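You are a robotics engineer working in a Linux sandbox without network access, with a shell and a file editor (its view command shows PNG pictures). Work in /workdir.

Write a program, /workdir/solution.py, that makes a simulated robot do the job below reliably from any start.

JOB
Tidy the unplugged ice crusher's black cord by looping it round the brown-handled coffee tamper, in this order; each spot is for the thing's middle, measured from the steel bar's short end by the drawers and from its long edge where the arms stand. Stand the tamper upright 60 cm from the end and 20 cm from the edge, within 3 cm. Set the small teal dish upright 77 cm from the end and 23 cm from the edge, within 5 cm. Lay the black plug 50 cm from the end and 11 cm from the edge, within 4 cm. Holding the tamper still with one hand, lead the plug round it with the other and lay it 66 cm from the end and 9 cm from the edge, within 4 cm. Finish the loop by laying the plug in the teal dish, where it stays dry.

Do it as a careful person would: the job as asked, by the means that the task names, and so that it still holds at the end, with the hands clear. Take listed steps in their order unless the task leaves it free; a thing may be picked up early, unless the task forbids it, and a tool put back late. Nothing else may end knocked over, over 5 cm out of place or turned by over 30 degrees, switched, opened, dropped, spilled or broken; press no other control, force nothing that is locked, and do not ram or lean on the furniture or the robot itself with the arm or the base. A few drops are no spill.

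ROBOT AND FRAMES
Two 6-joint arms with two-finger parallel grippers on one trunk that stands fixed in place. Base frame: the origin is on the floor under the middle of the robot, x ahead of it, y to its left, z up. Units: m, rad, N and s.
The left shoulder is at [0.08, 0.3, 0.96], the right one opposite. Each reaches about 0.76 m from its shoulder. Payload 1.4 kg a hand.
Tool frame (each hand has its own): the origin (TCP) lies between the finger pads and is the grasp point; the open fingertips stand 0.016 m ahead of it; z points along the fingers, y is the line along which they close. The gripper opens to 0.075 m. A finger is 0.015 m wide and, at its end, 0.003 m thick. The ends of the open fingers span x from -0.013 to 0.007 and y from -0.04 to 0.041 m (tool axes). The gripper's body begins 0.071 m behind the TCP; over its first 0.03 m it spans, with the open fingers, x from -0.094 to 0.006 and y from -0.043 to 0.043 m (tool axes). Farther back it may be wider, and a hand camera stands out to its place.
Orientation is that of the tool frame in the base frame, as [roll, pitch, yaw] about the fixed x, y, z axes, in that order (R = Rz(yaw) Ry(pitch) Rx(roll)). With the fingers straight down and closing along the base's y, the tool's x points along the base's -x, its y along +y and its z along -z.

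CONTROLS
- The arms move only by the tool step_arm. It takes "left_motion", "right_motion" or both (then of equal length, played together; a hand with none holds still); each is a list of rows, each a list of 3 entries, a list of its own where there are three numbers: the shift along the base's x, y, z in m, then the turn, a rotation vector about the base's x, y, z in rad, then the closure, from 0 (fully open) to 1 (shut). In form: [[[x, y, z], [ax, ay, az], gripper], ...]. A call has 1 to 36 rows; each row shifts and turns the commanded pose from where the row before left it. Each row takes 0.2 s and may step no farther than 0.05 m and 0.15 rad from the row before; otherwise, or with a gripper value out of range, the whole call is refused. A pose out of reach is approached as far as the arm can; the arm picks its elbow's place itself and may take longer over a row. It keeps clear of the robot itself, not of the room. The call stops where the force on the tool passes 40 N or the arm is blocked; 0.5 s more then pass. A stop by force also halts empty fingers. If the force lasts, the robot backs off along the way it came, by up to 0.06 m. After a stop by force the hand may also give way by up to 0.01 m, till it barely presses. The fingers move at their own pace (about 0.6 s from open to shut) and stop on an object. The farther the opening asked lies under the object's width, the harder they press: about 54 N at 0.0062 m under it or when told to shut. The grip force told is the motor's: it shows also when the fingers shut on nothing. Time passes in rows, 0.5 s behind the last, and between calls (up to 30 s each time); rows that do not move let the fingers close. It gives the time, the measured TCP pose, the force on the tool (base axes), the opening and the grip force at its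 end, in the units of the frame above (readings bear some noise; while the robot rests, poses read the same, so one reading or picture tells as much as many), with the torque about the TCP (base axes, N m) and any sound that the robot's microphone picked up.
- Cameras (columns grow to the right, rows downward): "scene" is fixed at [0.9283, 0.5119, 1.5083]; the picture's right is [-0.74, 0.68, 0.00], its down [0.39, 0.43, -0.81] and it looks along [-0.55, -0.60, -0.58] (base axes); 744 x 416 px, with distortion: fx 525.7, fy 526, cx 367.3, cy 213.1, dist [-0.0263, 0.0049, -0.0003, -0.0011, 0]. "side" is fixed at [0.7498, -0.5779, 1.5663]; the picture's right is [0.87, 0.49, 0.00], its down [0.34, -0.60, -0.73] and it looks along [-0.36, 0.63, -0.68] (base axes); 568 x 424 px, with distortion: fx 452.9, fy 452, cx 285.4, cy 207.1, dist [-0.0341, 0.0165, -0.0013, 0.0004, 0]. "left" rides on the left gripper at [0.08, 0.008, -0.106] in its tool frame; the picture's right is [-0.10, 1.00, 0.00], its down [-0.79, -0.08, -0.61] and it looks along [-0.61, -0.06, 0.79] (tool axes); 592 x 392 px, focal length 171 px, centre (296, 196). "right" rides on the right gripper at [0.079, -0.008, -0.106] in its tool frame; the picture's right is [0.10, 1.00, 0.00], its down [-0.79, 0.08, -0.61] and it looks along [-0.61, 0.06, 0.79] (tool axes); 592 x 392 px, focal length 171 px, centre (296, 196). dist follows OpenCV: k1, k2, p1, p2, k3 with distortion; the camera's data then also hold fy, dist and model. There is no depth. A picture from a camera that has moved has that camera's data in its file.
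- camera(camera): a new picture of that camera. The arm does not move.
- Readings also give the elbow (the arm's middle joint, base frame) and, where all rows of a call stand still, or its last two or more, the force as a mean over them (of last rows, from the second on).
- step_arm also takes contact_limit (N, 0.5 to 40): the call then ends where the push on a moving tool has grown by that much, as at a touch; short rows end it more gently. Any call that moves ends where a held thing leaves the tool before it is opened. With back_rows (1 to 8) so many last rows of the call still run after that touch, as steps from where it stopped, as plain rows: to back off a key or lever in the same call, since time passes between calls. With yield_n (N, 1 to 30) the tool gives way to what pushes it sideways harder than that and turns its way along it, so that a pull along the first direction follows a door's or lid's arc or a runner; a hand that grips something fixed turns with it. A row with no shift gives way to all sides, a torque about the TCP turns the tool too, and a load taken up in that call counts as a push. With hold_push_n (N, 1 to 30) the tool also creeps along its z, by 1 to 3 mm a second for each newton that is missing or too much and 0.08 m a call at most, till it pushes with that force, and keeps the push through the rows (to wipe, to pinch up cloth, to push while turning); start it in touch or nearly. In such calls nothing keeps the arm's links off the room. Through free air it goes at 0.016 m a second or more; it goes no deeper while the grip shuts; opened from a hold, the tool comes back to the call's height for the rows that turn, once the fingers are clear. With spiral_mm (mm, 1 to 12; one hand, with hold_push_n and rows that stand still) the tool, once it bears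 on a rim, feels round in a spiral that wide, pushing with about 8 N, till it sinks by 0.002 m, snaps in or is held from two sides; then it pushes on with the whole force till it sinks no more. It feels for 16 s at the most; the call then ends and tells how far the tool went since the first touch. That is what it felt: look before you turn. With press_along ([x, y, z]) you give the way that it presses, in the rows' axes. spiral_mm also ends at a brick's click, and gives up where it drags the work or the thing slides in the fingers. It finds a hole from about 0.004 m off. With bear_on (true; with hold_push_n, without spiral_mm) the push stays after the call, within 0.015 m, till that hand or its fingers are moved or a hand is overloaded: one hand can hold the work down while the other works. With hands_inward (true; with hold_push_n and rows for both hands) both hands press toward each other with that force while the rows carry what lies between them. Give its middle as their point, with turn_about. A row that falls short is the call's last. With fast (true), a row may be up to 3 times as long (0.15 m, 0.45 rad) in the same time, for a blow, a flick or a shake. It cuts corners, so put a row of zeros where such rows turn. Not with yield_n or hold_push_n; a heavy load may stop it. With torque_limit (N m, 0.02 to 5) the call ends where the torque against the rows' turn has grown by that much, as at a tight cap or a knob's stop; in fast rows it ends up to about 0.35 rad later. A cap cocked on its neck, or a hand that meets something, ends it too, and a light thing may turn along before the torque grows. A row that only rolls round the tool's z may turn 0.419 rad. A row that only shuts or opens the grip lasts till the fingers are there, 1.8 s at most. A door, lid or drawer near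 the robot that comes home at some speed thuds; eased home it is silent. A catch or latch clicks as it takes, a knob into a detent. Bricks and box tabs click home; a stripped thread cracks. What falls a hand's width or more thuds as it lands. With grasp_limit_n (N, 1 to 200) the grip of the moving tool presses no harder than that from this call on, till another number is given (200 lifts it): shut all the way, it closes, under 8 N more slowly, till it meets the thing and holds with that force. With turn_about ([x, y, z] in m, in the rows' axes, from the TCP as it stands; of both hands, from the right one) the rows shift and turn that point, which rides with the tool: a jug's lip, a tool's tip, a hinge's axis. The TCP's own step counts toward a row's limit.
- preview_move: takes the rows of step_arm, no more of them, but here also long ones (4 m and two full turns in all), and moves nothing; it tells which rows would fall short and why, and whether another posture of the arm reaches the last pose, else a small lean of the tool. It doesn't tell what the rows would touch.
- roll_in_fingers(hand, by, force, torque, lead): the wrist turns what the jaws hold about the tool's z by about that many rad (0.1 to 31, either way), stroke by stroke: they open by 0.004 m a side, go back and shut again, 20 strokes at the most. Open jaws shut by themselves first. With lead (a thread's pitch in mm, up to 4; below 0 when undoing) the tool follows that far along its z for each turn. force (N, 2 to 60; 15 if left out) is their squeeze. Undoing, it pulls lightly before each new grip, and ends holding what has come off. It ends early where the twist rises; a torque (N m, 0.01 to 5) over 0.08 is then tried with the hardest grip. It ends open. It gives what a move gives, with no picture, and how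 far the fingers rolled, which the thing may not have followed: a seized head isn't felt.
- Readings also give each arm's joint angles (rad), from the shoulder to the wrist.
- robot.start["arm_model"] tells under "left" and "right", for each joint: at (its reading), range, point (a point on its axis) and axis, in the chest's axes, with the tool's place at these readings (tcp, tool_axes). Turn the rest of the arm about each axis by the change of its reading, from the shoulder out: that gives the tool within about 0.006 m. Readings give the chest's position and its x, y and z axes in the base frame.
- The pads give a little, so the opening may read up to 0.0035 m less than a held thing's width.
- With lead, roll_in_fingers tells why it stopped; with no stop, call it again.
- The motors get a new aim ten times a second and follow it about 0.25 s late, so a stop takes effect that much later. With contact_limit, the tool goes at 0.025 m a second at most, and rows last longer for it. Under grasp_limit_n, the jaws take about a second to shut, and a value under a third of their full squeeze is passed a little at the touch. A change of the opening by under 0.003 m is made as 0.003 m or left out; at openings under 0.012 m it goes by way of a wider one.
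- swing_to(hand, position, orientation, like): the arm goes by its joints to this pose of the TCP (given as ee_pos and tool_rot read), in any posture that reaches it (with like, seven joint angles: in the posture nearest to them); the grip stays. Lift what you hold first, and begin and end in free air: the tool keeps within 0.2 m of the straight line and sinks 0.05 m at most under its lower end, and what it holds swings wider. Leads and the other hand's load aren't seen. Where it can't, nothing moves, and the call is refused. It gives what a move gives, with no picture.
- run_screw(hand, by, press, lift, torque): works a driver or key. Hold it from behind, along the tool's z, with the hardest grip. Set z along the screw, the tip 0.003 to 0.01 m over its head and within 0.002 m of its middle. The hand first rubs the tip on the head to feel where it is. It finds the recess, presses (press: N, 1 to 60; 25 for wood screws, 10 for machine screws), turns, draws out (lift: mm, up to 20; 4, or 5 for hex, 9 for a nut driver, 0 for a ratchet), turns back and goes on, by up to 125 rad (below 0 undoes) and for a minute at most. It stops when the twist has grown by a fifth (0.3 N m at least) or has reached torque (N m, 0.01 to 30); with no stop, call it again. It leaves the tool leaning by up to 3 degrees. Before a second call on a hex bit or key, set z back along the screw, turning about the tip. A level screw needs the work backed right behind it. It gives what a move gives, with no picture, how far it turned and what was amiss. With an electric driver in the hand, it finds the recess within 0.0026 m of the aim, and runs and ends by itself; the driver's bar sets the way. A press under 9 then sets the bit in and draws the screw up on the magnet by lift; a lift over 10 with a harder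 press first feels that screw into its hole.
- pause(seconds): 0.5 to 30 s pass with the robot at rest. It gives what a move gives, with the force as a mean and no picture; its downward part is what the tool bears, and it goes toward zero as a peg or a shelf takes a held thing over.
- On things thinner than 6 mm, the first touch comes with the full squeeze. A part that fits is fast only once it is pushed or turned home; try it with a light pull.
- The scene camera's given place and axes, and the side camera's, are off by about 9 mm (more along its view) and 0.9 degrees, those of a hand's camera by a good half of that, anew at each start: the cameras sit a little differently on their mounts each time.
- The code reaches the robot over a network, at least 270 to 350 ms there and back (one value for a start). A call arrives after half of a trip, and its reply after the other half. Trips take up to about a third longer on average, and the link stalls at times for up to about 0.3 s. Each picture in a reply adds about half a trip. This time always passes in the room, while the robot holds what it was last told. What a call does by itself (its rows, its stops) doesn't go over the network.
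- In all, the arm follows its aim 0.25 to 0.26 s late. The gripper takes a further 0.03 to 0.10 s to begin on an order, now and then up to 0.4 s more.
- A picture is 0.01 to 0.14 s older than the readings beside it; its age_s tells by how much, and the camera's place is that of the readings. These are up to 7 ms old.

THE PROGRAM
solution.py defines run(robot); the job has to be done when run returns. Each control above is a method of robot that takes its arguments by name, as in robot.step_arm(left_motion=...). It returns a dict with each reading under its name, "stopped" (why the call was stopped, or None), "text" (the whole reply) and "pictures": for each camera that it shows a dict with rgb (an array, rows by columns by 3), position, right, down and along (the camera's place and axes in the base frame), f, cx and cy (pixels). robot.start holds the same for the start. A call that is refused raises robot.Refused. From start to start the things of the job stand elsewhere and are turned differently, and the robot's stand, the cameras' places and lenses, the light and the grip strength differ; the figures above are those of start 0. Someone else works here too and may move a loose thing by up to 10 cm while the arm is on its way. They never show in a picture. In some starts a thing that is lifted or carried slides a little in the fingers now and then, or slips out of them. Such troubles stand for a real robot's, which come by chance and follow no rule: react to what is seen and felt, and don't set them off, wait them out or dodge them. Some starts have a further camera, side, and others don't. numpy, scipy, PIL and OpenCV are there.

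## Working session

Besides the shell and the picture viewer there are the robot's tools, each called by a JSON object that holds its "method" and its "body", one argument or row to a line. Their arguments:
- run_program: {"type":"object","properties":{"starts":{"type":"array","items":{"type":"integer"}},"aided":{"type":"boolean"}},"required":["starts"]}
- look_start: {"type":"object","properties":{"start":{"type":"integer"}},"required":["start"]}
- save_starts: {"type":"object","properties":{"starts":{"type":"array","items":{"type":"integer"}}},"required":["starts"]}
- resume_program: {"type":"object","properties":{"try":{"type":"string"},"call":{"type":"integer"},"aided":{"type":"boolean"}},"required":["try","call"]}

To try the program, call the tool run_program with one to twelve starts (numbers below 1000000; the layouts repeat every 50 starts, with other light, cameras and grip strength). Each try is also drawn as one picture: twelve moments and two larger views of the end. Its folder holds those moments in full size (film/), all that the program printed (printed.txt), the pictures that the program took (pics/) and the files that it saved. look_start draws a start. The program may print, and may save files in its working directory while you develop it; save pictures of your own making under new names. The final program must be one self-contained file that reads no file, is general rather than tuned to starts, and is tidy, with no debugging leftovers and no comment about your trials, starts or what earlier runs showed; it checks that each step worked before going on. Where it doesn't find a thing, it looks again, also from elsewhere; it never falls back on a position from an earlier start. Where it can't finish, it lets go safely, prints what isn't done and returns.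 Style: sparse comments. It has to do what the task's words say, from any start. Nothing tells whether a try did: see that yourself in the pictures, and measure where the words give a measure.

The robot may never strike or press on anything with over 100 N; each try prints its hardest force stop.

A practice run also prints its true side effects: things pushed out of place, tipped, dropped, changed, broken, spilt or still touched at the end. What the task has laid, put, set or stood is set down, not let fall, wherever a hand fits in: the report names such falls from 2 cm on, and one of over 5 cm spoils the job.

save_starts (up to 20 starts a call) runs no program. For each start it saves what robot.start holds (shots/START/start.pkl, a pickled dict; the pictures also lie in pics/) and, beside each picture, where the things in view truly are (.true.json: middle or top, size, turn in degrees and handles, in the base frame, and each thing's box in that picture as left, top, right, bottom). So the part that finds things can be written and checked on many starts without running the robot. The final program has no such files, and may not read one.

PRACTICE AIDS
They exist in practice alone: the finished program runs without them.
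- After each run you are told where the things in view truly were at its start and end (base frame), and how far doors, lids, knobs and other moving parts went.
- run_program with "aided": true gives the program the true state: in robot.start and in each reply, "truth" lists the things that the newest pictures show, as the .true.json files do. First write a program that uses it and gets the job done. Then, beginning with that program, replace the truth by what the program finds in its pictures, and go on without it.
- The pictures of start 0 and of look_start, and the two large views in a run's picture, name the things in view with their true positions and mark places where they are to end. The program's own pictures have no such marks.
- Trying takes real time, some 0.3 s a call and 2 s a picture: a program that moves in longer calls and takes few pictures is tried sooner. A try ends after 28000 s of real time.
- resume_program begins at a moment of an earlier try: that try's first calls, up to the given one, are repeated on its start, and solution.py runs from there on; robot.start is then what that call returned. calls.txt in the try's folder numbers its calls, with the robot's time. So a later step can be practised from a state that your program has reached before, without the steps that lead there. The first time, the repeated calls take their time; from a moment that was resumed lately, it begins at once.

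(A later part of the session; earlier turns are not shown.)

```bash
cd /workdir; cat src/f_eyes.py | sed -n 260,520p
```

```text
        course.append(points[k])
        k = came[k]
    return np.array(course)


def trace_cord(views, plug, anchor, sleeve=(0, 0, 0)):
    """The cord's likeliest course from the crusher to the plug's middle, by way of the plug's sleeve if that is given."""
    def outlook(ends, ways, left):
        last = min(left, 0.03)
        short = np.linalg.norm(anchor - [last, 0, 0] - ends, axis=1) - (left - last)
        return 2 * ways[:, 0] * (left < 0.02) - 120 * np.maximum(short - 0.012, 0)
    ways = -pointing(*np.radians(grid(np.arange(0, 360, 8), np.arange(0, 125, 12)).T))[..., 2]
    return np.vstack([grow_cord(views, anchor, plug + RELIEF * ways, ways, 20 * np.minimum(ways @ sleeve, 0.8), outlook), plug])


def trace_out(views, anchor):
    """The cord's likeliest course from the crusher to wherever it ends."""
    def outlook(ends, ways, left):
        return -40 * np.maximum(ends[:, 0] - anchor[0] + min(CORD - left, 0.02), 0) * (np.abs(ends[:, 1] - anchor[1] - 0.07) < 0.11)
    seeds = grid([-0.008, 0, 0.008], np.linspace(-0.016, 0.016, 9), np.linspace(-0.008, 0.008, 5), [-1], *[[-0.4, 0, 0.4]] * 2)
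    course = grow_cord(views, anchor, anchor + seeds[:, :3], unit(seeds[:, 3:]), np.zeros(len(seeds)), outlook)[::-1]
    return np.vstack([course, course[-1] + RELIEF * unit(course[-1] - course[-2])])


def borne_out(views, course):
    """How well the pictures show the weakest third of a course."""
    points, shifts = course[:-1], grid(*[np.linspace(-0.004, 0.004, 5)] * 2)
    along = unit(np.gradient(points, axis=0))
    doubled_back = ((distance.cdist(points, points) < 0.01) & (along @ along.T < -0.7)).any(1)
    seen = [darker(view, points + (shifts @ view.axes[:2])[:, None], along) * ~doubled_back for view in views]
    return np.sort(ndimage.uniform_filter1d(seen, 7).max(1).mean(0))[:LINKS // 3 + 1].mean()


def filled(view, dish):
    """How much the dish's middle is darker than its wall and of another colour."""
    ring = heading(np.radians(np.arange(0, 360, 10)))
    middle, wall, top = (view.sample(view.shade, view.project(points + 0.03 * UP))
                         for points in (around(dish, 0.026, 0.002), dish + 0.033 * ring, dish + 0.063 * ring))
    limit = 0.45 * np.percentile(wall[:, 0] - wall[:, 1], 30) + 0.55 * np.median(top[:, 0] - top[:, 1])
    return np.median(wall[:, 1]) - np.percentile(middle[:, 1], 8) + np.mean(middle[:, 0] - middle[:, 1] > limit)


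# The scores from which a fit counts.
SURE = {"tamper": 0.25, "dish": 0.22, "jigger": 0.3, "plug": 0.3, "crusher": 0.12, "cord": 0.39, "loop": 0.29,
        "overhang": 0.55, "edge": 0.45}
BALL = unit(grid(*[[-1.0, 0, 1]] * 3))


class Eyes:
    def __init__(self, rig, plan):
        self.rig, self.plan, self.world, self.things = rig, plan, plan.world, plan.world.things
        self.cameras = {arm: Camera(arm, rig.robot.start["pictures"][side]) for side, arm in rig.arms.items()}
        self.glimpse = np.zeros(3)
        LOG("start", None, 0, rig.robot.start)  #DEV

    def view(self, arm):
        view = self.cameras[arm].view(self.rig.picture(arm.side))
        mate = self.rig.arms[SIDES[arm.side == "left"]]
        for centre, radius in zip(*mate.balls(*mate.pose, mate.width)):
            view.hide(centre + 0.85 * radius * BALL)
        KEEP(view, arm)  #DEV
        return view

    def without(self, view, names):
        view = copy.copy(view)
        view.clear = view.clear.copy()
        for name in self.things.keys() & names:
            for part in sum(SHAPES[name], []):
                view.hide(part + self.things[name].at)
        return view

    def vantage(self, arm, points, far, had=()):
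        """A pose from which the hand's camera looks steeply down on these points, apart from the views it has had."""
        at, camera = points.mean(0), self.cameras[arm]
        swing, steep = np.radians(grid(np.arange(-80, 81, 16), np.arange(8, 66, 7))).T
        tilt, lean, roll = np.radians(grid(np.arange(4, 61, 8), (-24, 0, 24), np.arange(-100, 101, 20))).T
        lens = at - far * pointing(bearing(at - arm.base) + swing, steep)[..., 2]
        R = yawed(bearing(lens - arm.base))[:, None] @ (pointing(0.0, tilt) @ turn(np.outer(lean, [1, 0, 0])) @ yawed(roll))
        p = lens[:, None] - apply(R, camera.blank.origin)
        cost = 2.5 * steep ** 2 + 30 * np.maximum(lens[:, 0] - self.world.crusher[0] + 0.08, 0)
        for view in had:
            cost += 2 * np.exp(-(np.linalg.norm(lens - view.origin, axis=1) / (0.28 * far)) ** 2)
        mate = self.rig.arms[SIDES[arm.side == "left"]]
        centres, radii = mate.balls(*mate.pose, mate.width)
        line_of_sight = np.linspace(at, lens, 12, axis=1).reshape(-1, 3)
        cost += 60 * np.maximum(0.03 - (distance.cdist(line_of_sight, centres) - radii).min(1).reshape(-1, 12).min(1), 0)
        cost = cost[:, None] + 0.12 * roll ** 2 + lean ** 2 + 60 * np.maximum(TOP + 0.11 - p[..., 2], 0)
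        live = (arm.joints(p, R)[1] > 0) & (cost < cost.min() + 8)
        p, R, cost = p[live], R[live], cost[live]
        cost += 22 * (1 - camera.blank.sample(camera.blank.clear, camera.blank.project((points - p[:, None]) @ R)).mean(1))
        order = np.argsort(cost)[:2500]
        p, R, cost = p[order], R[order], cost[order] + self.plan.strain(arm, p[order], R[order], OPEN)
        if cost.min(initial=np.inf) < 9 or far > 0.6:
            return p[cost.argmin()], R[cost.argmin()]
        return self.vantage(arm, points, far + 0.05, had)

    def places(self, view, near, radius):
        """Places on the bar within a radius that this view looks down on, and their spacing."""
        step = np.clip(0.011 * np.linalg.norm(near - view.origin), 0.0025, 0.005)
        places = around(near, radius, step)
        return places[(places[:, 0] > self.world.lip - 0.01) & (self.world.off_crusher(places) > 0.012)
                      & (unit(places - view.origin)[:, 2] < -0.33)
                      & (np.abs(view.project(places + 0.025 * UP) - view.centre) < view.centre).all(1)], step

    def branch(self, twist, near):
        """A twist near the expected one; a cord that has been pulled straight holds no full turn."""
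        near = -1.2 if self.world.straightened else 1.4 if near is None else near
        return near + wrap(twist - near)

    def sight(self, views, name, near, radius, twist=None):
        """The best fit of a thing within a radius of a place: of a round thing in the last view, of the plug in all."""
        view = views[-1]
        places, step = self.places(view, near, radius)
        if name == "plug" and near[2] <= TOP:
            places = places[(apart(places, self.things["dish"].at) > 0.04) & (apart(places, self.things["tamper"].at) > 0.04)
                            & (places[:, 0] < self.world.anchor[0] + 0.08)]
        if not len(places):
            return Thing(name, near, 0.0)
        if name != "plug":
            score, at = find_round(view, name, places, step)
            return Thing(name, np.r_[at[:2] - 0.0025 * unit(at - view.origin)[:2], TOP], score)
        score, middle, axes = find_plug([self.without(view, {"tamper", "jigger"}) for view in views], places, self.world.lip, twist)
        middle = middle - 0.002 * unit(middle - view.origin)
        score -= 0.06 * (self.world.off_crusher(middle) < 0.07 and middle[1] > self.world.anchor[1] + 0.02)
        twist = self.branch(bearing(-axes[:, 1]), twist)
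        foot = max(middle[2] - PLUG.height(axes), TOP) if near[2] > TOP else TOP
        return Thing(name, np.r_[middle[:2] - 0.0095 * axes[:2, 2], foot], score + 0.08 * (len(views) > 1), middle, axes, twist)

    def update(self, views, name, radius):
        """Looks for a thing where it should be, then farther off; tells whether it is seen."""
        old = self.things[name]
        found = self.sight(views, name, old.at, 0.035, old.twist)
        found.score += 0.05 * (apart(found.at, old.at) < 0.014)
        if found.score < SURE[name] + 0.08:
            afar = self.sight(views, name, old.at, radius, old.twist)
            afar.score -= 0.04 * (apart(afar.at, old.at) > 0.04) + 0.04 * (apart(afar.at, old.at) > 0.12)
            found = max(found, afar, key=lambda thing: thing.score)
        SAW(found, old)  #DEV
        if found.score > SURE[name]:
            self.things[name] = found
            if name == "plug" and apart(found.at, old.at) > 0.025:
                self.world.cord = None
        return found.score > SURE[name]

    def survey(self, views, corner):
        """Finds the bar's edges and what stands on it in a view from each hand and one of its corner; names what is missing."""
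        world = self.world
        lips = [bar_edge(view, view.edges, grid(np.arange(0.2, 0.62, 0.001), [view.origin[1] - 0.3], [TOP]), [0, 0.6, 0])
                for view in views + [corner]]
        NOTE("lips", lips)  #DEV
        lips = np.array([lip[0] for lip in lips if lip is not None])
        agreeing = (np.abs(lips[:, None] - lips) < 0.015).sum(1) > 1
        if not agreeing.any():
            return "bar's long edge"
        world.lip = lips[agreeing].mean()
        end = bar_edge(corner, edge_field(corner.shade), grid([world.lip + 0.02], np.arange(-1, -0.3, 0.001), [TOP]), [0.4, 0, 0])
        if end is None:
            return "bar's short end"
        world.end = end[1]
        if _TRUTH: NOTE("edges err", (1000 * (np.array([world.lip + 0.36, world.end + 1.143]) - _TRUTH["steel bar top"]["top"][:2])).round())  #DEV
        crusher, score = find_crusher(views, world.spot((0, 0)) + grid(np.arange(0.1, 0.55, 0.005), np.arange(0.2, 1.1, 0.005), [0]))
        if score < SURE["crusher"]:
            return "ice crusher"
        world.crusher = crusher
        for name in SHAPES:
            for view in views:
                found = self.sight([view], name, np.r_[world.lip + 0.1, view.origin[1], TOP], 0.42)
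                if found.score > (self.things[name].score if name in self.things else SURE[name]):
                    self.things[name] = found
            if name in self.things: SAW(self.things[name], None)  #DEV
        return next((name for name in SHAPES if name not in self.things), None)

    def follow_cord(self, views, radius):
        """Finds the plug and the cord's course to it; tells whether the pictures bear them out."""
        world, first = self.world, "plug" not in self.things
        world.cord = None
        if first:
            plug = self.sight(views, "plug", np.r_[world.anchor[:2], TOP], CORD + 0.05)
            SAW(plug, None)  #DEV
            if plug.score < SURE["plug"]:
                return False
        elif self.update(views, "plug", radius):
            plug = self.things["plug"]
        else:
            return False
        masked = [self.without(view, SHAPES) for view in views]
        course = trace_cord(masked, plug.middle, world.anchor, -plug.axes[:, 1])
        support = borne_out(masked, course)
        if support < SURE["cord"] + 0.15:
            other = trace_cord(masked, plug.middle, world.anchor)
            NOTE("sleeve", round(support, 2), round(np.degrees(winding(course))), "free", round(borne_out(masked, other), 2), round(np.degrees(winding(other))))  #DEV
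            if borne_out(masked, other) > support + 0.06:
                course, support = other, borne_out(masked, other)
        twist = self.branch(winding(course), winding(course))
        NOTE("cord", round(support, 2), round(np.degrees(twist)), "plug", round(np.degrees(plug.twist)))  #DEV
        SAW(plug, None, course)  #DEV
        if support > 0.2 + 2 * max(0.38 - plug.score, 0) or np.linalg.norm(plug.middle - self.glimpse) < 0.012:
            self.things["plug"] = plug
        self.glimpse = plug.middle
        overrules = not first and abs(twist - plug.twist) > np.pi
        agrees = abs(wrap(plug.twist - twist)) < 0.8
        if support < SURE["cord"] + 0.04 * overrules or not -3 - 1.6 * agrees < twist < 6.8:
            return False
        if not agrees:
            plug = self.sight(views, "plug", plug.at, 0.015, twist)
        plug.twist = self.branch(plug.twist, twist)
        self.things["plug"], world.cord = plug, course
        return True

    def overhanging(self, views):
        """The cord's course, made straight, if it runs out over the bar's edge."""
        world, views = self.world, [self.without(view, SHAPES) for view in views]
        crossings = grid([world.lip], world.anchor[1] + np.arange(-0.3, 0.3, 0.002), [TOP + 0.0035])
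        ways = heading(np.radians(np.arange(-48, 49, 4)))[:, None]
        points = crossings[:, None, None] + np.linspace(0.008, 0.08, 12)[:, None] * ways
        seen = np.array([darker(view, points, ways) for view in views])
        fits = np.minimum(seen[..., :4].mean(-1), seen.mean(-1))
        agreed = ndimage.maximum_filter1d(fits, 5, axis=1).min(0)
        i, j = np.unravel_index((agreed + 0.1 * fits[-1]).argmax(), agreed.shape)
        NOTE("overhang", agreed[i, j], world.measures(crossings[i]))  #DEV
        if agreed[i, j] < SURE["overhang"]:
            return None
        inner = points[i, j, -1]
        rest = CORD * (LINKS + 1) / LINKS - np.linalg.norm(inner - world.anchor)
        return spaced(np.array([world.anchor, inner, inner - rest * ways[j, 0]]), LINKS + 2)

    def at_edge(self, views):
        """The cord's course if it ends on the bar's edge, where the plug hardly shows against the floor."""
        views = [self.without(view, SHAPES) for view in views]
        course = trace_out(views, self.world.anchor)
        NOTE("out", borne_out(views, course), self.world.measures(course[-1]))  #DEV
        return course if course[-1, 0] < self.world.lip + 0.03 and borne_out(views, course) > SURE["edge"] else None

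    def on_rim(self, views):
        """Whether the plug sits on the dish's rim; if so, it is noted there."""
        dish = self.things["dish"].at
        plug = self.sight(views, "plug", dish + 0.015 * UP, 0.045, -2.0)
        SAW(plug, None)  #DEV
        if plug.score < SURE["plug"] + 0.045 or apart(plug.at, dish) + 2 * max(plug.middle[2] - TOP - 0.036, 0) < 0.034:
            return False
        self.things["plug"] = plug
        return True

    def in_dish(self, views):
        """Whether something dark lies in the dish, and the cord runs in over its rim."""
        dish, views = self.things["dish"].at, [self.without(view, SHAPES) for view in views]
        course = trace_cord(views, dish + 0.025 * UP, self.world.anchor)
        self.world.cord = None
        near, along = np.abs(apart(course, dish) - 0.068) < 0.023, unit(np.gradient(course, axis=0))
        rim = np.mean([darker(view, course[near], along[near]) for view in views])
        inside = np.mean([filled(view, dish) for view in views])
        NOTE("rim", rim, "inside", inside, "support", borne_out(views, course))  #DEV
        return inside > 0.66 and rim + min(inside, 0.9) > 1.05

    def follow_loop(self, views):
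        """Traces the cord to the dish, and notes its course if the pictures bear it out."""
        views = [self.without(view, SHAPES) for view in views]
        course = trace_cord(views, self.things["dish"].at + 0.025 * UP, self.world.anchor)
        NOTE("loop support", borne_out(views, course)); SAW(self.things["dish"], None, course)  #DEV
        self.world.cord = course if borne_out(views, course) > SURE["loop"] else None
```

```bash
cd /workdir; cat src/a_head.py src/b_world.py src/c_arm.py; cat dev/n.sh; cat build.sh final.sh
```

```text
"""Loop the ice crusher's cord round the tamper and lay its plug in the dish."""
import copy
import re
from contextlib import suppress
from dataclasses import dataclass, field, replace

import cv2
import numpy as np
from scipy import ndimage
from scipy.spatial import distance
from scipy.spatial.transform import Rotation

TOP = 0.9
UP = np.array([0.0, 0.0, 1.0])
OPEN = 0.075
SIDES = ("left", "right")

# Spots as (from the long edge, from the short end).
TAMPER_SPOT, DISH_SPOT = (0.20, 0.60), (0.23, 0.77)
FIRST_SPOT, SECOND_SPOT = (0.11, 0.50), (0.09, 0.66)
# The bar's fronts stand 2 cm proud of its top; spots are measured from between the two.
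PROUD = 0.015


class Trouble(Exception):
    pass


class NoMove(Trouble):
    pass


def unit(v):
    return v / np.maximum(np.linalg.norm(v, axis=-1, keepdims=True), 1e-9)


def wrap(angle):
    return (angle + np.pi) % (2 * np.pi) - np.pi


def turn(vector):
    vector = np.asarray(vector, float)
    return Rotation.from_rotvec(vector.reshape(-1, 3)).as_matrix().reshape(vector.shape + (3,))


def yawed(angle):
    return turn(np.multiply.outer(angle, UP))


def heading(angle):
    return np.stack([np.cos(angle), np.sin(angle), np.zeros_like(angle)], -1)


def apply(R, v):
    return np.einsum("...ij,...j->...i", R, v)


def pointing(azimuth, tilt):
    """Tool axes with the fingers tilted from straight down toward an azimuth, closing level."""
    return yawed(azimuth) @ turn(np.multiply.outer(tilt, [0, -1, 0])) @ np.diag([-1.0, 1, -1])


def bearing(v):
    return np.arctan2(v[..., 1], v[..., 0])


def grid(*axes):
    return np.stack(np.meshgrid(*axes, indexing="ij"), -1).reshape(-1, len(axes))


def spaced(corners, count):
    """Points evenly spaced along a line with corners."""
    lengths = np.r_[0, np.cumsum(np.linalg.norm(np.diff(corners, axis=0), axis=1))]
    return np.stack([np.interp(np.linspace(0, lengths[-1], count), lengths, column) for column in corners.T], 1)


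def apart(a, b):
    return np.linalg.norm((np.asarray(a) - b)[..., :2], axis=-1)


# ---------------------------------------------------------------- what stands on the bar

# Radius and height (the jigger's with a berth); width in the grip, and the opening that lets go.
SIZES = {"tamper": (0.0275, 0.088, 0.036, OPEN), "dish": (0.045, 0.037, 0.004, 0.035),
         "plug": (0.027, 0.045, 0.036, 0.06), "cord": (0.027, 0.045, 0.005, 0.04), "jigger": (0.04, 0.102, 0, 0)}
CRUSHER = np.array([0.25, 0.19, 0.32])
DISH_FLOOR = 0.007
# The cord's length, where it leaves the crusher's front, and how far from the plug's middle it ends.
CORD, OUTLET, RELIEF = 0.415, np.array([-0.01, -0.07, 0.05]), 0.031
LINKS = 34


def winding(course):
    """How far a course has turned, seen from above, since it left the crusher."""
    return np.unwrap(np.r_[0, bearing(course[:-1] - course[1:])])[-1]


@dataclass
class Thing:
    name: str
    at: np.ndarray
    score: float = 1.0
    middle: np.ndarray = None
    axes: np.ndarray = None
    twist: float = None
    bite: int = None
    kink: float = 0.0

    def __post_init__(self):
        self.radius, self.height, self.held, self.release = SIZES[self.name]

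    @property
    def centre(self):
        return self.at if self.middle is None else self.middle

    @property
    def righting(self):
        """The turn that brings the plug's sleeve down if it points upward, so that the cord stays low."""
        sleeve = -UP if self.bite else -self.axes[:, 1]
        return 1.4 * max(np.arcsin(sleeve[2]) - 0.2, 0) * unit(np.cross(UP, sleeve))


@dataclass
class World:
    lip: float = 0.3
    end: float = None
    crusher: np.ndarray = None
    things: dict = field(default_factory=dict)
    cord: np.ndarray = None
    straightened: bool = False
    misses: list = field(default_factory=list)

    def spot(self, measures):
        return np.array([self.lip - PROUD + measures[0], self.end + measures[1], TOP])

    def measures(self, at):
        return (at - self.spot((0, 0)))[..., :2]

    @property
    def anchor(self):
        return self.crusher + OUTLET

    def tethered(self, plug, at, spins):
        """The nearest places that the cord lets the plug have after these turns, held by itself or at a bite of the cord."""
        end, length = RELIEF * heading(plug.twist), CORD
        if plug.bite:
            end, length = self.cord[plug.bite] - plug.at, CORD * plug.bite / LINKS
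        out = (at + yawed(spins) @ end - self.anchor) * [1, 1, 0]
        bend = np.abs(plug.twist + spins - bearing(-out))
        reach = length - plug.kink - 0.016 - 0.022 * (bend - np.sin(bend)) - 0.02 * np.maximum(bend - 2.6, 0)
        return at - unit(out) * np.maximum(apart(out, 0) - reach, 0)[:, None]

    def room(self, centres, radii, touching=(), exempt=0):
        """Distance of balls from the things; the first `exempt` balls may touch those named."""
        room = np.full(centres.shape[:-1], 0.1)
        for thing in self.things.values():
            gap = np.hypot(np.maximum(apart(centres, thing.at) - thing.radius, 0),
                           np.maximum(centres[..., 2] - thing.at[2] - thing.height, 0)) - radii
            if thing.name in touching:
                gap[..., :exempt] = 0.1
                gap += 0.01
            room = np.minimum(room, gap)
        return room if self.crusher is None else np.minimum(room, self.off_crusher(centres) - radii)

    def off_crusher(self, points):
        outside = np.abs(points - self.crusher - CRUSHER * [0.5, 0, 0.5]) - CRUSHER / 2
        return np.linalg.norm(np.maximum(outside, 0), axis=-1)

    def free(self, thing, at):
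        """Whether a thing can be set down at a place."""
        return at[0] > self.lip + thing.radius and all(
            apart(at, other.at) > thing.radius + other.radius for other in self.things.values() if other.name != thing.name)

    def sweep(self, thing, track, into=()):
        """A cost for carrying a thing's foot along this track."""
        cost = 0.0
        for other in self.things.values():
            if other.name not in (thing.name, *into):
                gap = apart(track, other.at) - thing.radius - other.radius
                gap = np.maximum(gap, track[:, 2] - other.at[2] - other.height)
                if gap.min() < min(0.004, gap[0] - 0.002, gap[-1] - 0.002):
                    return np.inf
                cost += 6 * (np.maximum(1 - gap / 0.03, 0) ** 2).mean()
        return cost

    def wrapped(self, at):
        """The angle by which the cord goes round a place, on its side toward the short end first."""
        return -wrap(np.diff(bearing(self.cord - at))).sum()

# ---------------------------------------------------------------- arms

FINGER_BALLS = np.array([(-0.003, 0.002, 0.008, 0.008), (-0.008, 0.005, -0.012, 0.013),
                         (-0.014, 0.011, -0.038, 0.02), (-0.012, 0.016, -0.06, 0.02),
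                         (-0.045, 0.01, -0.058, 0.02), (-0.075, 0.01, -0.066, 0.017)])
HAND_BALLS = np.array([(x, y, -0.088, 0.027) for x in (-0.018, -0.07) for y in (-0.025, 0.025)]
                      + [(-0.044, 0, -0.125, 0.036), (-0.044, 0, -0.166, 0.045), (0.015, 0, -0.12, 0.013),
                         (0.045, 0, -0.12, 0.013), (0.086, -0.01, -0.114, 0.02), (0.086, 0.01, -0.114, 0.02)])
TIPS = 4


class Arm:
    """Kinematics in true poses, which differ from the readings by a bias in each joint."""

    def __init__(self, side, model, chest, read):
        used = [i for i, axis in enumerate(model["axis"]) if any(axis)]
        self.side = side
        self.at, self.limits = np.array(model["at"])[used], np.array(model["range"])[used]
        self.points, self.axes = np.array(model["point"])[used] + chest, unit(np.array(model["axis"])[used])
        self.tcp = np.array(model["tcp"]) + chest
        self.tool = Rotation.from_matrix(np.transpose(model["tool_axes"])).as_matrix()
        at, axes = self.points, self.axes
        wrist = at[5] + axes[5] * ((at[4] - at[5]) @ axes[5])
        self.base, self.wrist = at[0], (wrist - self.tcp) @ self.tool
        self.links = np.linalg.norm([at[2] - at[1], at[3] - at[2], wrist - at[3]], axis=1)
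        self.signs = np.sign([axes[0, 2], -1, -1, -1, axes[4] @ np.cross(self.tool[:, 2], axes[1]),
                              axes[5] @ self.tool[:, 2]])
        self.zero = self._chain(self.tcp, self.tool)[0]
        self.bias, self.drift, self.offset = np.zeros(6), np.zeros(3), np.zeros(3)
        self.read, self.width, self.closure, self.held = read, OPEN, 0.0, 0.0
        self.rest = self.joints(*self.outward(0.3, 0, TOP, 0))[0]

    def _chain(self, p, R):
        wrist, along = p + R @ self.wrist, R[..., 2]
        out = unit((wrist - self.base) * [1, 1, 0])
        across = np.cross(UP, out)
        sideways = (along * across).sum(-1)
        down = unit(along - sideways[..., None] * across)
        knuckle = wrist - self.links[2] * down
        shoulder = np.r_[self.base[:2], self.points[1, 2]] + apart(self.points[1], self.base) * out
        run, rise = ((knuckle - shoulder) * out).sum(-1), (knuckle - shoulder)[..., 2]
        span, (a, b) = np.hypot(run, rise), self.links[:2]
        upper = np.arctan2(rise, run) + np.arccos(np.clip((a * a + span ** 2 - b * b) / (2 * a * span), -1, 1))
        bend = -np.arccos(np.clip((span ** 2 - a * a - b * b) / (2 * a * b), -1, 1))
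        back = np.cross(across, down)
        angles = np.stack([np.arctan2(out[..., 1], out[..., 0]), upper, bend,
                           np.arctan2(down[..., 2], (down * out).sum(-1)) - upper - bend,
                           np.arcsin(np.clip(sideways, -1, 1)),
                           np.arctan2(-(R[..., 1] * back).sum(-1), (R[..., 0] * back).sum(-1))], -1)
        elbow = shoulder + a * (np.cos(upper)[..., None] * out + np.sin(upper)[..., None] * UP)
        return angles, a + b - span, elbow, knuckle, wrist - 0.065 * back

    def _reach(self, q):
        p, R = self.tcp, self.tool
        for i in reversed(range(6)):
            step = turn(np.multiply.outer(q[..., i] - self.at[i], self.axes[i]))
            p, R = self.points[i] + apply(step, p - self.points[i]), step @ R
        return p, R

    def _angles(self, p, R):
        angles, slack = self._chain(p, R)[:2]
        middle = self.limits.mean(1)
        return middle + wrap(self.at + self.signs * (angles - self.zero) - middle), slack

    def _error(self, q):
        (p, R), (true_p, true_R) = self._reach(q), self.pose_at(q)
        return true_p - p, true_R @ np.swapaxes(R, -1, -2)

    def set_bias(self, bias):
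        """The readings give the tool's place rightly in the posture of rest, whatever the bias."""
        self.bias, self.drift = bias, self._reach(self.rest + bias)[0] - self._reach(self.rest)[0] + self.offset

    def joint_axes(self):
        R = self._reach(self._angles(*self.read)[0] + 1e-3 * np.eye(7, 6))[1]
        return Rotation.from_matrix(R[:6] @ R[6].T).as_rotvec() / 1e-3

    def to_read(self, p, R):
        shift, skew = self._error(self.joints(p, R)[0])
        return p - shift, np.swapaxes(skew, -1, -2) @ R

    @property
    def pose(self):
        shift, skew = self._error(self._angles(*self.read)[0])
        return self.read[0] + shift, skew @ self.read[1]

    def joints(self, p, R):
        """Joint angles, and the room left to the limits of reach in metres (negative: out of reach)."""
        q, slack = self._angles(p + self.drift, R)
        q = q - self.bias
        room = np.minimum(q - self.limits[:, 0], self.limits[:, 1] - q).min(-1)
        return q, np.minimum(slack - 0.005, 0.08 * (room - 0.08))

    def pose_at(self, q):
        p, R = self._reach(q + self.bias)
        return p - self.drift, R

    @property
    def holds(self):
        return self.width > 0.4 * self.held

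    def balls(self, p, R, width):
        """Balls that cover hand and forearm, the fingertips first."""
        fingers = np.repeat(FINGER_BALLS + [0, width / 2, 0, 0], 2, 0)
        fingers[::2, 1] *= -1
        hand = np.vstack([fingers, HAND_BALLS])
        elbow, knuckle, motor = (joint - self.drift for joint in self._chain(p + self.drift, R)[2:])
        limb = np.stack([motor] + [knuckle + t * (elbow - knuckle) for t in np.linspace(0, 1, 5)], -2)
        centres = np.concatenate([p[..., None, :] + np.einsum("...ij,nj->...ni", R, hand[:, :3]), limb], -2)
        return centres, np.r_[hand[:, 3], 0.045, np.full(5, 0.05)]

    def leant(self, p, R, margin=0.0):
        """These tool axes, leant outward as far as it takes to reach a point."""
        options = turn(np.outer(np.arange(0, 0.5, 0.1), unit(np.cross(p - self.base, UP)))) @ R
        return options[np.minimum(self.joints(np.tile(p, (len(options), 1)), options)[1], margin).argmax()]

    def outward(self, reach, azimuth, z, tilt):
        azimuth = np.radians(azimuth)
        return np.r_[self.base[:2], z] + reach * heading(azimuth), pointing(azimuth, np.radians(tilt))

grep -v "^  step\|^   lag" /workdir/runs/$1/notes.txt | cut -c1-170
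cat src/a_head.py dev/devlog.py src/b_world.py src/c_arm.py src/d_plan.py src/e_view.py src/f_eyes.py src/g_job.py dev/devtail.py > solution.py
cat src/a_head.py src/b_world.py src/c_arm.py src/d_plan.py src/e_view.py src/f_eyes.py src/g_job.py | grep -v '#DEV$' > ${1:-solution.py}
```

```bash
cd /workdir; cat src/d_plan.py
```

```text
# ---------------------------------------------------------------- planning

ARMS_APART, PINCH = 0.01, 0.04
SPINS = np.radians(np.arange(-260, 141, 10))


@dataclass
class Grasps:
    """Candidate tool poses at a thing."""
    p: np.ndarray
    R: np.ndarray
    cost: np.ndarray
    opening: float

    def __getitem__(self, index):
        return Grasps(self.p[index], self.R[index], self.cost[index], self.opening)


@dataclass
class Move:
    cost: float
    p: np.ndarray
    R: np.ndarray
    opening: float
    held: float
    spins: np.ndarray = None
    track: np.ndarray = None
    marks: list = None
    poke: tuple = None

    def part(self, first, last):
        return self.p[first:last + 1], self.R[first:last + 1]


def cheapest(moves):
    return min(filter(None, moves), key=lambda move: move.cost, default=None)


def aimed(closing, most_askew, tilts):
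    """Tool axes that close about along a line, with how far each is askew of it."""
    azimuth, tilt = np.radians(grid(np.arange(-180, 180, 6), tilts)).T
    along = pointing(azimuth, tilt)[..., 2][(tilt > 0) | (azimuth == 0)]
    askew = np.abs(np.arcsin(np.clip(along @ closing, -1, 1)))
    along, askew = along[askew < most_askew], askew[askew < most_askew]
    y = unit(closing - along * (along @ closing)[:, None])
    R = np.stack([np.cross(y, along), y, along], -1)
    return np.concatenate([R, R * [-1, -1, 1]]), np.tile(askew, 2)


def dip(R, opening):
    """How far the fingertips reach below the grasp point."""
    return 0.016 * -R[:, 2, 2] + (opening / 2 + 0.0025) * np.abs(R[:, 2, 1]) + 0.01 * np.abs(R[:, 2, 0])


def tamper_grasps(tamper, height=0.068, rolls=(0,)):
    azimuth, tilt, roll = np.radians(grid(np.arange(-110, 111, 4), np.arange(14, 80, 4), rolls)).T
    R = pointing(azimuth, tilt) @ yawed(roll)
    return Grasps(np.tile(tamper.at + height * UP, (len(R), 1)), R, (tilt - 0.8) ** 2 + 3 * roll ** 2, OPEN)


def dish_grasps(dish):
    found = []
    for out in heading(np.radians(np.arange(0, 360, 10))):
        down = unit(-0.017 * out - 0.037 * UP)
        R, askew = aimed(unit(0.037 * out - 0.017 * UP), 0.35, np.arange(15, 66, 3))
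        lean = np.arccos(np.clip(R[..., 2] @ down, -1, 1))
        p = np.tile(dish.at + 0.0435 * out + 0.037 * UP + 0.006 * down, (len(R), 1))
        found.append([a[lean < 0.75] for a in (p, R, 12 * askew ** 2 + 2 * lean ** 2)])
    return Grasps(*map(np.concatenate, zip(*found)), 0.04)


def plug_grasps(plug):
    found = []
    for axis, short, penalty in ((0, 0.002, 0.0), (2, 0.002, 0.6), (1, 0.016, 2.0)):
        closing = plug.axes[:, axis]
        if abs(closing[2]) < 0.6:
            R, askew = aimed(closing, 0.6, np.arange(0, 60, 4))
            p = plug.middle - short * R[..., 2] - 0.0095 * (axis == 2) * closing
            p[:, 2] = np.maximum(p[:, 2], TOP + 0.004 + dip(R, OPEN))
            slant = 8 * np.maximum(np.abs(R[:, 2, 1]) - 0.36, 0)
            found.append((p, R, penalty + 5 * askew ** 2 + slant + 0.5 * (1 + R[:, 2, 2]) + 60 * (p[:, 2] - plug.middle[2])))
    return Grasps(*map(np.concatenate, zip(*found)), OPEN)


def cord_grasps(cord, bite):
    along = unit(cord[bite + 1] - cord[bite - 1])
    z = pointing(*np.radians(grid(np.arange(-180, 180, 8), np.arange(4, 64, 4)).T))[..., 2]
    z = z[np.abs(z @ along) < 0.75]
    y = unit(np.cross(z, along))
    R = np.stack([np.cross(y, z), y, z], -1)
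    R = np.concatenate([R, R * [-1, -1, 1]])
    p = cord[bite] + 0.003 * R[..., 2]
    raised = np.maximum(TOP + 0.001 + dip(R, PINCH) - p[:, 2], 0)
    return Grasps(p + np.outer(raised, UP), R, 3 * (R[..., 2] @ along) ** 2 + 250 * raised, PINCH)[raised < 0.022]


def off_cord(grasps, cord):
    """The room between these points of the cord and a hand that comes down and closes."""
    balls = np.vstack([FINGER_BALLS + [0, grasps.opening / 2, 0, 0], HAND_BALLS])
    closing = np.array([[-0.006, 0.012 + grasps.opening / 4, -0.012], [0.014, grasps.opening / 4 - 0.006, 0.03]])
    room = np.full(len(grasps.p), 0.1)
    allowance = 0.008 - 0.3 * np.clip(cord[:, 2] - TOP - 0.03, 0, 0.04)
    for back in (0.065, 0.03, 0):
        local = (cord - backed_off(grasps.p, grasps.R, back)[0][:, None]) @ grasps.R
        local[..., 1] = np.abs(local[..., 1])
        gaps = distance.cdist(local.reshape(-1, 3), balls[:, :3]) - balls[:, 3]
        room = np.minimum(room, (gaps.min(1).reshape(local.shape[:2]) + allowance).min(1))
    return np.minimum(room, np.linalg.norm(np.maximum(np.abs(local - closing[0]) - closing[1], 0), axis=-1).min(1))


def backed_off(p, R, by=0.065):
    return p + by * unit(0.5 * UP - R[..., 2]), R


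def line(start, end, count):
    t = np.linspace(0, 1, count)[:, None]
    swing = Rotation.from_matrix(end[1] @ start[1].T).as_rotvec()
    return start[0] + t * (end[0] - start[0]), turn(t * swing) @ start[1]


def swings(R):
    return Rotation.from_matrix(R[1:] @ R[:-1].transpose(0, 2, 1)).as_rotvec()


class Planner:
    def __init__(self, world, arms):
        self.world, self.arms = world, arms

    def gaps(self, arm, p, R, width, touching=(), other=None):
        """Room between the arm and the bar's top, and between the arm and all else."""
        centres, radii = arm.balls(p, R, width)
        world = self.world
        off_edge = np.maximum(world.lip - 0.02 - centres[..., 0], 0)
        floor = np.hypot(off_edge, np.maximum(centres[..., 2] - TOP, 0)) - radii
        floor[..., TIPS:] -= 0.005
        mount = np.hypot(apart(centres, arm.base), np.maximum(centres[..., 2] - 1, 0)) - 0.055
        mount[..., -5:] = 0.2
        rest = np.minimum(world.room(centres, radii, touching, 3 * TIPS), np.minimum(mount, apart(centres, 0) - 0.02) - radii)
        mate = self.arms.get(SIDES[arm.side == "left"])
        if mate is None:
            return floor.min(-1), rest.min(-1)
        near, size = mate.balls(*(other or mate.pose), mate.width)
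        flat = centres.reshape(-1, 3)
        close = np.linalg.norm(flat - near.mean(0), axis=1) < 0.4
        between = np.full(len(flat), 0.1)
        if close.any():
            between[close] = (distance.cdist(flat[close], near) - size).min(1) - ARMS_APART
        between = between.reshape(centres.shape[:-1]) - radii
        return floor.min(-1), np.minimum(rest, between).min(-1)

    def strain(self, arm, p, R, width, touching=(), other=None):
        """A cost for standing at these poses; infinite where the arm can't."""
        reach = arm.joints(p, R)[1]
        cost = np.full(reach.shape, np.inf)
        ok = reach > 0
        if ok.any():
            floor, rest = self.gaps(arm, p[ok], R[ok], width, touching, other)
            tight = 3 * np.maximum(1 - rest / 0.03, 0) ** 2 + np.maximum(1 - reach[ok] / 0.015, 0) ** 2
            cost[ok] = np.where((floor > -0.001) & (rest > -0.003), tight, np.inf)
        return cost

    def feasible(self, arm, thing, grasps, keep=250):
        grasps = grasps[arm.joints(grasps.p, grasps.R)[1] > 0]
        grasps.cost = grasps.cost + sum(2 * np.exp(2 * ((grasps.R * missed).sum((1, 2)) - 3)) for missed in self.world.misses)
        if self.world.cord is not None and len(grasps.p):
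            room = off_cord(grasps, self.world.cord[np.abs(np.arange(LINKS + 2) - (thing.bite or LINKS + 1)) > 2])
            grasps.cost += np.where(room > 0.003, 5 * np.maximum(1 - room / 0.02, 0) ** 2, np.inf)
        touching = (thing.name, "dish") if thing.at[2] > TOP else (thing.name,)
        for back, weight in ((0, 1), (0.03, 0.1), (0.065, 0.3)):
            grasps.cost += weight * self.strain(arm, *backed_off(grasps.p, grasps.R, back), grasps.opening, touching)
        order = np.argsort(grasps.cost)
        order = order[np.isfinite(grasps.cost[order])]
        return grasps[order[::max(1, len(order) // (4 * keep))][:4 * keep]]

    def carry(self, thing, grasp, goal, spin, bow, lift=0.015):
        """Tool poses from the grasp to the goal: up, across on a bow, down."""
        t = np.linspace(0, 1, 17)
        travel = goal - thing.at
        track = thing.at + np.outer(t, travel) + np.outer(bow * 4 * t * (1 - t), np.cross(UP, unit(travel))) + lift * UP
        track = np.vstack([thing.at, track, goal])
        spun = yawed(spin * np.r_[0, t, 1])
        return track + apply(spun, grasp[0] - thing.at), spun @ grasp[1], track

    def transfer(self, arm, thing, grasps, goal):
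        """The cheapest grasp and carry that bring a round thing to the goal."""
        grasps = self.feasible(arm, thing, grasps)
        touching = (thing.name,)
        index, spin = grid(np.arange(len(grasps.p)), np.radians(np.arange(-96, 97, 8))).T
        index = index.astype(int)
        p, R = goal + apply(yawed(spin), grasps.p[index] - thing.at), yawed(spin) @ grasps.R[index]
        cost = np.where(arm.joints(p, R)[1] > 0, grasps.cost[index] + 0.1 * spin ** 2, np.inf)
        order = np.argsort(cost)[:min(np.isfinite(cost).sum(), 4000)]
        cost = (cost[order] + self.strain(arm, p[order], R[order], thing.release, touching)
                + 0.3 * self.strain(arm, *backed_off(p[order], R[order]), thing.release, touching))
        best = None
        for k in np.argsort(cost)[:60]:
            if not np.isfinite(cost[k]) or best and cost[k] > best.cost:
                break
            i = index[order[k]]
            for rank, bow in enumerate((0, 0.04, -0.04, 0.09, -0.09)):
                *path, track = self.carry(thing, (grasps.p[i], grasps.R[i]), goal, spin[order[k]], bow)
                total = (cost[k] + 0.1 * rank + self.strain(arm, *path, thing.held, touching).mean()
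                         + self.world.sweep(thing, track))
                if np.isfinite(total) and (best is None or total < best.cost):
                    best = Move(total, *path, grasps.opening, thing.held, track=track)
        return best

    def eased(self, arm, plug, grasps, place, live):
        """Poses that hold the plug over a place after each turn, leaning it where reach demands, and that lean."""
        i, j = np.nonzero(live)
        middle = (place + plug.middle - plug.at)[j]
        spun = (yawed(SPINS) @ turn(plug.righting))[j]
        offset, R = apply(spun, grasps.p[i] - plug.middle), spun @ grasps.R[i]
        tilt = np.interp(apart(middle, arm.base), [0.3, 0.45, 0.58, 0.66], [0.1, 0.3, 0.65, 0.85])
        easy = pointing(bearing(middle - arm.base), tilt)[..., 2]
        full = unit(np.cross(R[..., 2], easy)) * np.arccos(np.clip((R[..., 2] * easy).sum(-1, keepdims=True), -1, 1))
        poses = np.zeros(live.shape + (3,)), np.zeros(live.shape + (3, 3)), np.zeros(live.shape)
        best, k = np.full(len(i), -np.inf), np.arange(len(i))
        for share in (0, 0.2, 0.4, 0.65, 0.9):
            leant, lean = turn(share * full[k]), share * np.linalg.norm(full[k], axis=1)
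            rise = np.minimum(2 * (lean + np.linalg.norm(plug.righting)), 1) * max(TOP + 0.032 - plug.middle[2], 0.003)
            trial = middle[k] + apply(leant, offset[k]) + rise[:, None] * UP, leant @ R[k], lean
            reach = arm.joints(*trial[:2])[1]
            better = reach > np.where(best[k] > 0, best[k] + 0.004, best[k])
            for kept, new in zip(poses, trial):
                kept[i[k[better]], j[k[better]]] = new[better]
            best[k[better]] = reach[better]
            k = k[best[k] < 0.011]
            if not len(k):
                break
        return poses

    def endings(self, arm, plug, row, touching):
        """Grasps on the plug, and what it costs to let go at this row's place after each turn."""
        grasps = self.feasible(arm, plug, cord_grasps(self.world.cord, plug.bite) if plug.bite else plug_grasps(plug), 150)
        live = np.tile(np.abs(SPINS - row[3] / 2) < np.abs(row[3] / 2) + 0.9, (len(grasps.p), 1))
        if not live.any():
            return grasps, None, None, np.full(live.shape, np.inf)
        p, R, lean = self.eased(arm, plug, grasps, self.world.tethered(plug, row[:3], SPINS), live)
        cost = np.where(live, row[4] * (SPINS - row[3]) ** 2 + 6 * lean ** 2, np.inf)
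        for back, weight in ((0, 1), (0.065, 0.3)):
            live = np.isfinite(cost)
            cost[live] += weight * self.strain(arm, *backed_off(p[live], R[live], back), plug.release, touching)
        return grasps, p, R, cost

    def lead(self, arm, plug, way, into=()):
        """The cheapest grasp and turns that take the plug along rows of (place, wished turn, weight of the wish)."""
        counts = np.maximum(np.linalg.norm(np.diff(way[:, :3], axis=0), axis=1) / 0.025, np.abs(np.diff(way[:, 3])) / 0.4)
        marks = np.r_[0, np.cumsum(np.maximum(np.ceil(counts), 1))].astype(int)
        rows = np.stack([np.interp(np.arange(marks[-1] + 1), marks, column) for column in way.T], 1)
        touching = ("plug", *into)
        grasps, _, _, ending = self.endings(arm, plug, way[-1], touching)
        promise = grasps.cost + ending.min(1)
        order = np.argsort(promise)[:np.isfinite(promise).sum()]
        if not len(order):
            return None
        order = order[np.unique((np.linspace(0, 1, 70) ** 2 * (len(order) - 1)).astype(int))]
        grasps = grasps[order]
        total = np.where(SPINS == 0, grasps.cost[:, None], np.inf)
        change = np.abs(SPINS[:, None] - SPINS)
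        change = np.where(change < 0.55, 0.3 * change ** 2, np.inf)
        trace = []
        for k, row in enumerate(rows[1:], 1):
            options = total[:, None] + (change if 1 < k < marks[-1] else np.where(change > 0, np.inf, 0))
            total = options.min(2) + row[4] * (SPINS - row[3]) ** 2
            live = total < total.min() + 15
            if not live.any():
                return None
            places = self.world.tethered(plug, row[:3], SPINS) if k > 1 else np.tile(row[:3], (len(SPINS), 1))
            p, R, lean = self.eased(arm, plug, grasps, places, live)
            total[~live] = np.inf
            total[live] += 0.3 * self.strain(arm, p[live], R[live], plug.held, touching) + 0.4 * lean[live] ** 2
            trace.append((options.argmin(2), p, R, places, lean))
        total += ending[order]
        if not np.isfinite(total).any():
            return None
        i, j = np.unravel_index(total.argmin(), total.shape)
        steps = []
        for came, p, R, places, lean in reversed(trace):
            steps.insert(0, (p[i, j], R[i, j], SPINS[j], places[j], lean[i, j]))
            j = came[i, j]
        p, R, spins, track, lean = map(np.array, zip((grasps.p[i], grasps.R[i], 0, plug.at, 0), *steps))
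        NOTE("twists", np.degrees(plug.twist + spins[marks]).round(), "lean", np.degrees(lean[marks]).round(), total.min())  #DEV
        return Move(total.min(), p, R, grasps.opening, plug.held, spins, track, marks)

    def poke(self, arm, tips, mates):
        """The room left to the other arm at its poses, and poses that put the shut fingertips on these points."""
        leans = np.radians(grid(np.arange(-40, 31, 10), np.arange(21, 56, 3)))
        R = pointing(bearing(tips - arm.base)[:, None] + leans[:, 0], np.broadcast_to(leans[:, 1], (len(tips), len(leans))))
        p = tips[:, None] - 0.016 * R[..., 2] - 0.007 * R[..., 0, None][..., 2, :] * UP
        change = 12 * ((leans[:, None] - leans) ** 2).sum(-1)
        total, trace = np.zeros(len(leans)), []
        for k in range(len(tips)):
            reach = arm.joints(p[k], R[k])[1]
            gap = self.gaps(arm, p[k], R[k], 0, other=(mates[0][k], mates[1][k]))[1]
            trace.append((total + change).argmin(1))
            total = ((total + change).min(1) + leans[:, 1] + 0.5 * np.abs(leans[:, 0] + 0.15) + 100 * np.maximum(0.028 - gap, 0)
                     + 60 * np.maximum(0.025 - reach, 0) + np.where((reach > 0) & (gap > 0.012), 0, np.inf))
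        if not np.isfinite(total).any():
            return 0, None
        index = [total.argmin()]
        for came in reversed(trace[1:]):
            index.insert(0, came[index[0]])
        p, R = p[np.arange(len(tips)), index], R[np.arange(len(tips)), index]
        gap = min(self.gaps(arm, p[k], R[k], 0, other=mate)[1] for k, mate in enumerate(zip(*mates)))
        NOTE("poke", np.degrees(leans[index[0]]).T.round(), gap)  #DEV
        return gap, (p, R)

    def hold(self, arm, tamper, mate, row):
        """The grasp on the tamper that leaves the other arm room to lay the plug at this row's place."""
        grasps = tamper_grasps(tamper, 0.073, (-60, -45, -30, -15, 0, 15, 30))
        grasps.p -= 0.006 * grasps.R[..., 2]
        grasps.cost *= 0.1
        grasps = self.feasible(arm, tamper, grasps, 150)
        plug = self.world.things["plug"]
        takes, p, R, cost = Planner(self.world, {}).endings(mate, plug, row, ("plug",))
        cost += takes.cost[:, None]
        live = cost < cost.min(initial=1e3) + 3.5
        if not live.any() or not len(grasps.p):
            return None
        step = max(1, live.sum() // 250)
        mine, sizes = arm.balls(grasps.p, grasps.R, tamper.held)
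        theirs, radii = mate.balls(p[live][::step], R[live][::step], plug.release)
        gap = np.array([(distance.cdist(mine.reshape(-1, 3), balls) - radii).min(1) for balls in theirs])
        gap = (gap.reshape(len(theirs), -1, len(sizes)) - sizes).min(2)
        total = cost[live][::step, None] + 150 * np.maximum(0.04 - gap, 0) + 0.5 * grasps.cost
        k = total.min(0).argmin()
        NOTE("hold gap", gap[total[:, k].argmin(), k], grasps.R[k, :, 2])  #DEV
        return Move(total[:, k].min(), grasps.p[k:k + 1], grasps.R[k:k + 1], OPEN, tamper.held)

    def route(self, arm, p, R):
        """A free path by the joints to this pose, by way of up to two other postures."""
        start, end = arm.joints(*arm.pose)[0], arm.joints(p, R)[0]
        ends = arm.pose_at(np.array([start, end]))
        floor, rest = (gap.min() for gap in self.gaps(arm, *ends, arm.width))
        rng = np.random.default_rng(0)
        t = np.linspace(0, 1, 10)[:-1, None, None]
        best = (np.inf, None)
        for spread, count in ((0, 1), (0.2, 120), (0.45, 200)):
            raised = np.array([0, -0.6, 0, 0, 0, 0]) * spread
            noise = spread * (rng.normal(size=(count, 6)) + 0.5 * rng.normal(size=(2, count, 6))) + raised
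            share = rng.uniform(0, 0.35, (count, 1))
            knots = [start, start + share * (end - start) + noise[0], end - share * (end - start) + noise[1], end]
            knots = [np.broadcast_to(np.clip(k, *arm.limits.T), (count, 6)) for k in knots]
            q = np.concatenate([a + t * (b - a) for a, b in zip(knots, knots[1:])] + [knots[-1][None]])
            path = arm.pose_at(q)
            below, around = self.gaps(arm, *path, arm.width)
            back, reach = arm.joints(*path)
            steps = np.linalg.norm(np.diff(path[0], axis=0), axis=-1)
            squeeze = np.maximum(1 - np.minimum(below, around) / 0.035, 0) ** 2
            cost = (steps * (1 + 12 * squeeze[1:])).sum(0) + 0.04 * np.linalg.norm(np.diff(q, axis=0), axis=-1).sum(0)
            ok = ((below.min(0) > min(floor - 0.002, 0.008)) & (around.min(0) > min(rest - 0.002, 0.012))
                  & (reach.min(0) > min(reach[0, 0], reach[-1, 0], 0) - 0.001) & (np.abs(back - q).max((0, 2)) < 0.05))
            cost[~ok] = np.inf
            k = cost.argmin()
            if cost[k] < best[0]:
                best = cost[k], (path[0][:, k], path[1][:, k])
            if best[1] is not None and (spread > 0 or squeeze.max() < 0.05):
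                return best[1]
        raise Trouble(f"the {arm.side} arm has no free way")


# ---------------------------------------------------------------- moving

def reading(reply, side):
    return np.array(reply[f"{side}_ee_pos"]), Rotation.from_euler("xyz", reply[f"{side}_tool_rot"]).as_matrix()


class Rig:
    def __init__(self, robot):
        self.robot, start = robot, robot.start
        self.arms = {side: Arm(side, start["arm_model"][side], np.array(start["chest position"]), reading(start, side))
                     for side in SIDES}

    def note(self, reply):
        for side, arm in self.arms.items():
            arm.read, arm.width = reading(reply, side), reply[f"{side}_gripper_width"]
        return reply

    def send(self, rows, **options):
        reply = self.note(self.robot.step_arm(**{f"{arm.side}_motion": rows[arm] for arm in rows}, **options))
        for arm in rows: LOG("step", arm.side, len(rows[arm]), reply)  #DEV
        return reply

    def together(self, paths, speed, wary=False):
        """Runs arms along true poses in step, at so many metres a row; tells why it stopped early, if it did."""
        knots, effort, batch = {}, 1e-6, 5 if wary else 36
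        for arm, path in paths.items():
            p, R = arm.to_read(*path)
            p, R = np.vstack([arm.read[0], p]), np.concatenate([arm.read[1][None], R])
            knots[arm] = p, R, swings(R)
            effort = np.maximum(effort, np.maximum(np.linalg.norm(np.diff(p, axis=0), axis=1) / speed,
                                                   np.linalg.norm(swings(R), axis=1) / min(0.13, 6 * speed)))
        clock = np.r_[0, np.cumsum(effort)]
        at = np.interp(np.linspace(0, clock[-1], int(np.ceil(clock[-1])) + 1), clock, np.arange(len(clock)))
        k = np.minimum(at.astype(int), len(effort) - 1)
        t = (at - k)[:, None]
        rows, aims = {}, {}
        for arm, (p, R, swing) in knots.items():
            aims[arm] = p[k] + t * (p[k + 1] - p[k])
            rows[arm] = [[shift.tolist(), swung.tolist(), arm.closure]
                         for shift, swung in zip(np.diff(aims[arm], axis=0), swings(turn(t * swing[k]) @ R[k]))]
        done, count = 0, len(at) - 1
        while done < count:
            reply = self.send({arm: rows[arm][done:done + batch] for arm in rows})
            if reply["stopped"]:
                return reply["stopped"]
            short = re.search(r"as far as the arm can: row (\d+)", reply["text"])
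            done = min(done + (int(short[1]) if short else batch), count)
            lags = {arm: arm.read[0] - aims[arm][done] for arm in rows}
            if wary: NOTE("   lag", *lags.values())  #DEV
            if wary and not all(arm.holds for arm in rows):
                return "lost its hold"
            if done < count and max(map(np.linalg.norm, lags.values())) > 0.03:
                if not short:
                    self.send({arm: [[np.clip(lag / 4, -0.025, 0.025).tolist(), [0, 0, 0], arm.closure]] * 4 for arm, lag in lags.items()})
                return "fell short"
        return None

    def follow(self, arm, path, speed, wary=False):
        return self.together({arm: path}, speed, wary)

    def straight(self, arm, p, R, speed=0.012, within=0.003, tries=3):
        for _ in range(tries):
            stopped = self.follow(arm, line(arm.pose, (p, R), 2), speed)
            if stopped or np.linalg.norm(arm.pose[0] - p) < within:
                return stopped
        return None

    def fingers(self, arm, opening, force=200):
        arm.closure = float(np.clip(1 - opening / OPEN, 0, 1))
        self.send({arm: [[[0, 0, 0], [0, 0, 0], arm.closure]] * 3}, grasp_limit_n=force)

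    def picture(self, camera):
        reply = self.robot.camera(camera=camera)
        LOG("pic", camera, 0, reply)  #DEV
        return reply["pictures"][camera]
```

```bash
cd /workdir; ls runs | tail -12; for r in $(ls runs | tail -45); do f=runs/$r/printed.txt; [ -f $f ] && grep -H "^loop" $f | sed 's/runs\///; s/\/printed.txt//' ; done | tail -70
```

```text
057_start372
057_start373
057_start374
057_start375
057_start376
057_start377
057_start378
057_start379
057_start380
057_start381
057_start382
057_start384
047_start266:loop right 100 132 -112 78
047_start266:loop right 98 132 -114 78
047_start266:loop right 95 129 -114 78
047_start279:loop right 51 104 245 63
047_start281:loop right 56 64 244 45
048_start262:loop right 110 128 -117 79
048_start262:loop right 78 81 -117 54
048_start262:loop right 114 132 -117 84
048_start262:loop right 100 111 241 69
050_start262:loop right 106 122 -114 79
051_start266:loop right 101 134 -113 78
052_start255:loop right 8 50 244 30
052_start304:loop right 101 103 239 73
052_start304:loop right 87 94 240 71
052_start304:loop left 90 98 245 71
052_start304:loop right 11 70 242 63
052_start305:loop right 102 123 -114 74
052_start305:loop left 89 99 248 65
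052_start305:loop left 107 122 -112 74
052_start305:loop left 75 93 252 64
052_start312:loop right 110 135 -115 83
052_start327:loop right 40 46 246 33
052_start329:loop right 105 121 -115 74
052_start329:loop right 35 71 -115 55
052_start329:loop right 27 77 -114 54
052_start329:loop right 35 74 -116 54
052_start346:loop right 32 64 245 45
053_start303:loop right 17 42 245 27
053_start346:loop right 38 47 -118 39
053_start351:loop right 8 45 246 16
053_start358:loop right 3 46 246 43
054_start356:loop right 6 43 246 16
054_start357:loop right 18 69 248 38
054_start359:loop right 13 54 244 32
054_start361:loop right 18 59 245 34
054_start364:loop right 7 43 241 19
054_start365:loop right 6 43 247 20
054_start369:loop right 11 40 235 22
054_start370:loop right 21 39 248 27
054_start371:loop right 25 67 246 35
056_start368:loop right 32 48 247 29 35
057_start372:loop right 29 67 245 23 44
057_start373:loop right 18 35 247 32 27
057_start374:loop right 21 47 246 34 30
057_start375:loop right 8 47 244 48 19
057_start376:loop right 21 57 249 30 37
057_start377:loop right 74 94 251 6 50
057_start378:loop right 27 62 247 47 32
057_start379:loop right 100 106 -117 11 61
057_start379:loop right 105 111 -120 13 69
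057_start379:loop right 73 89 241 28 41
057_start380:loop right 39 50 250 28 34
057_start381:loop right 55 71 246 36 43
057_start382:loop right 33 50 248 40 34
057_start384:loop right 13 56 246 29 36
```

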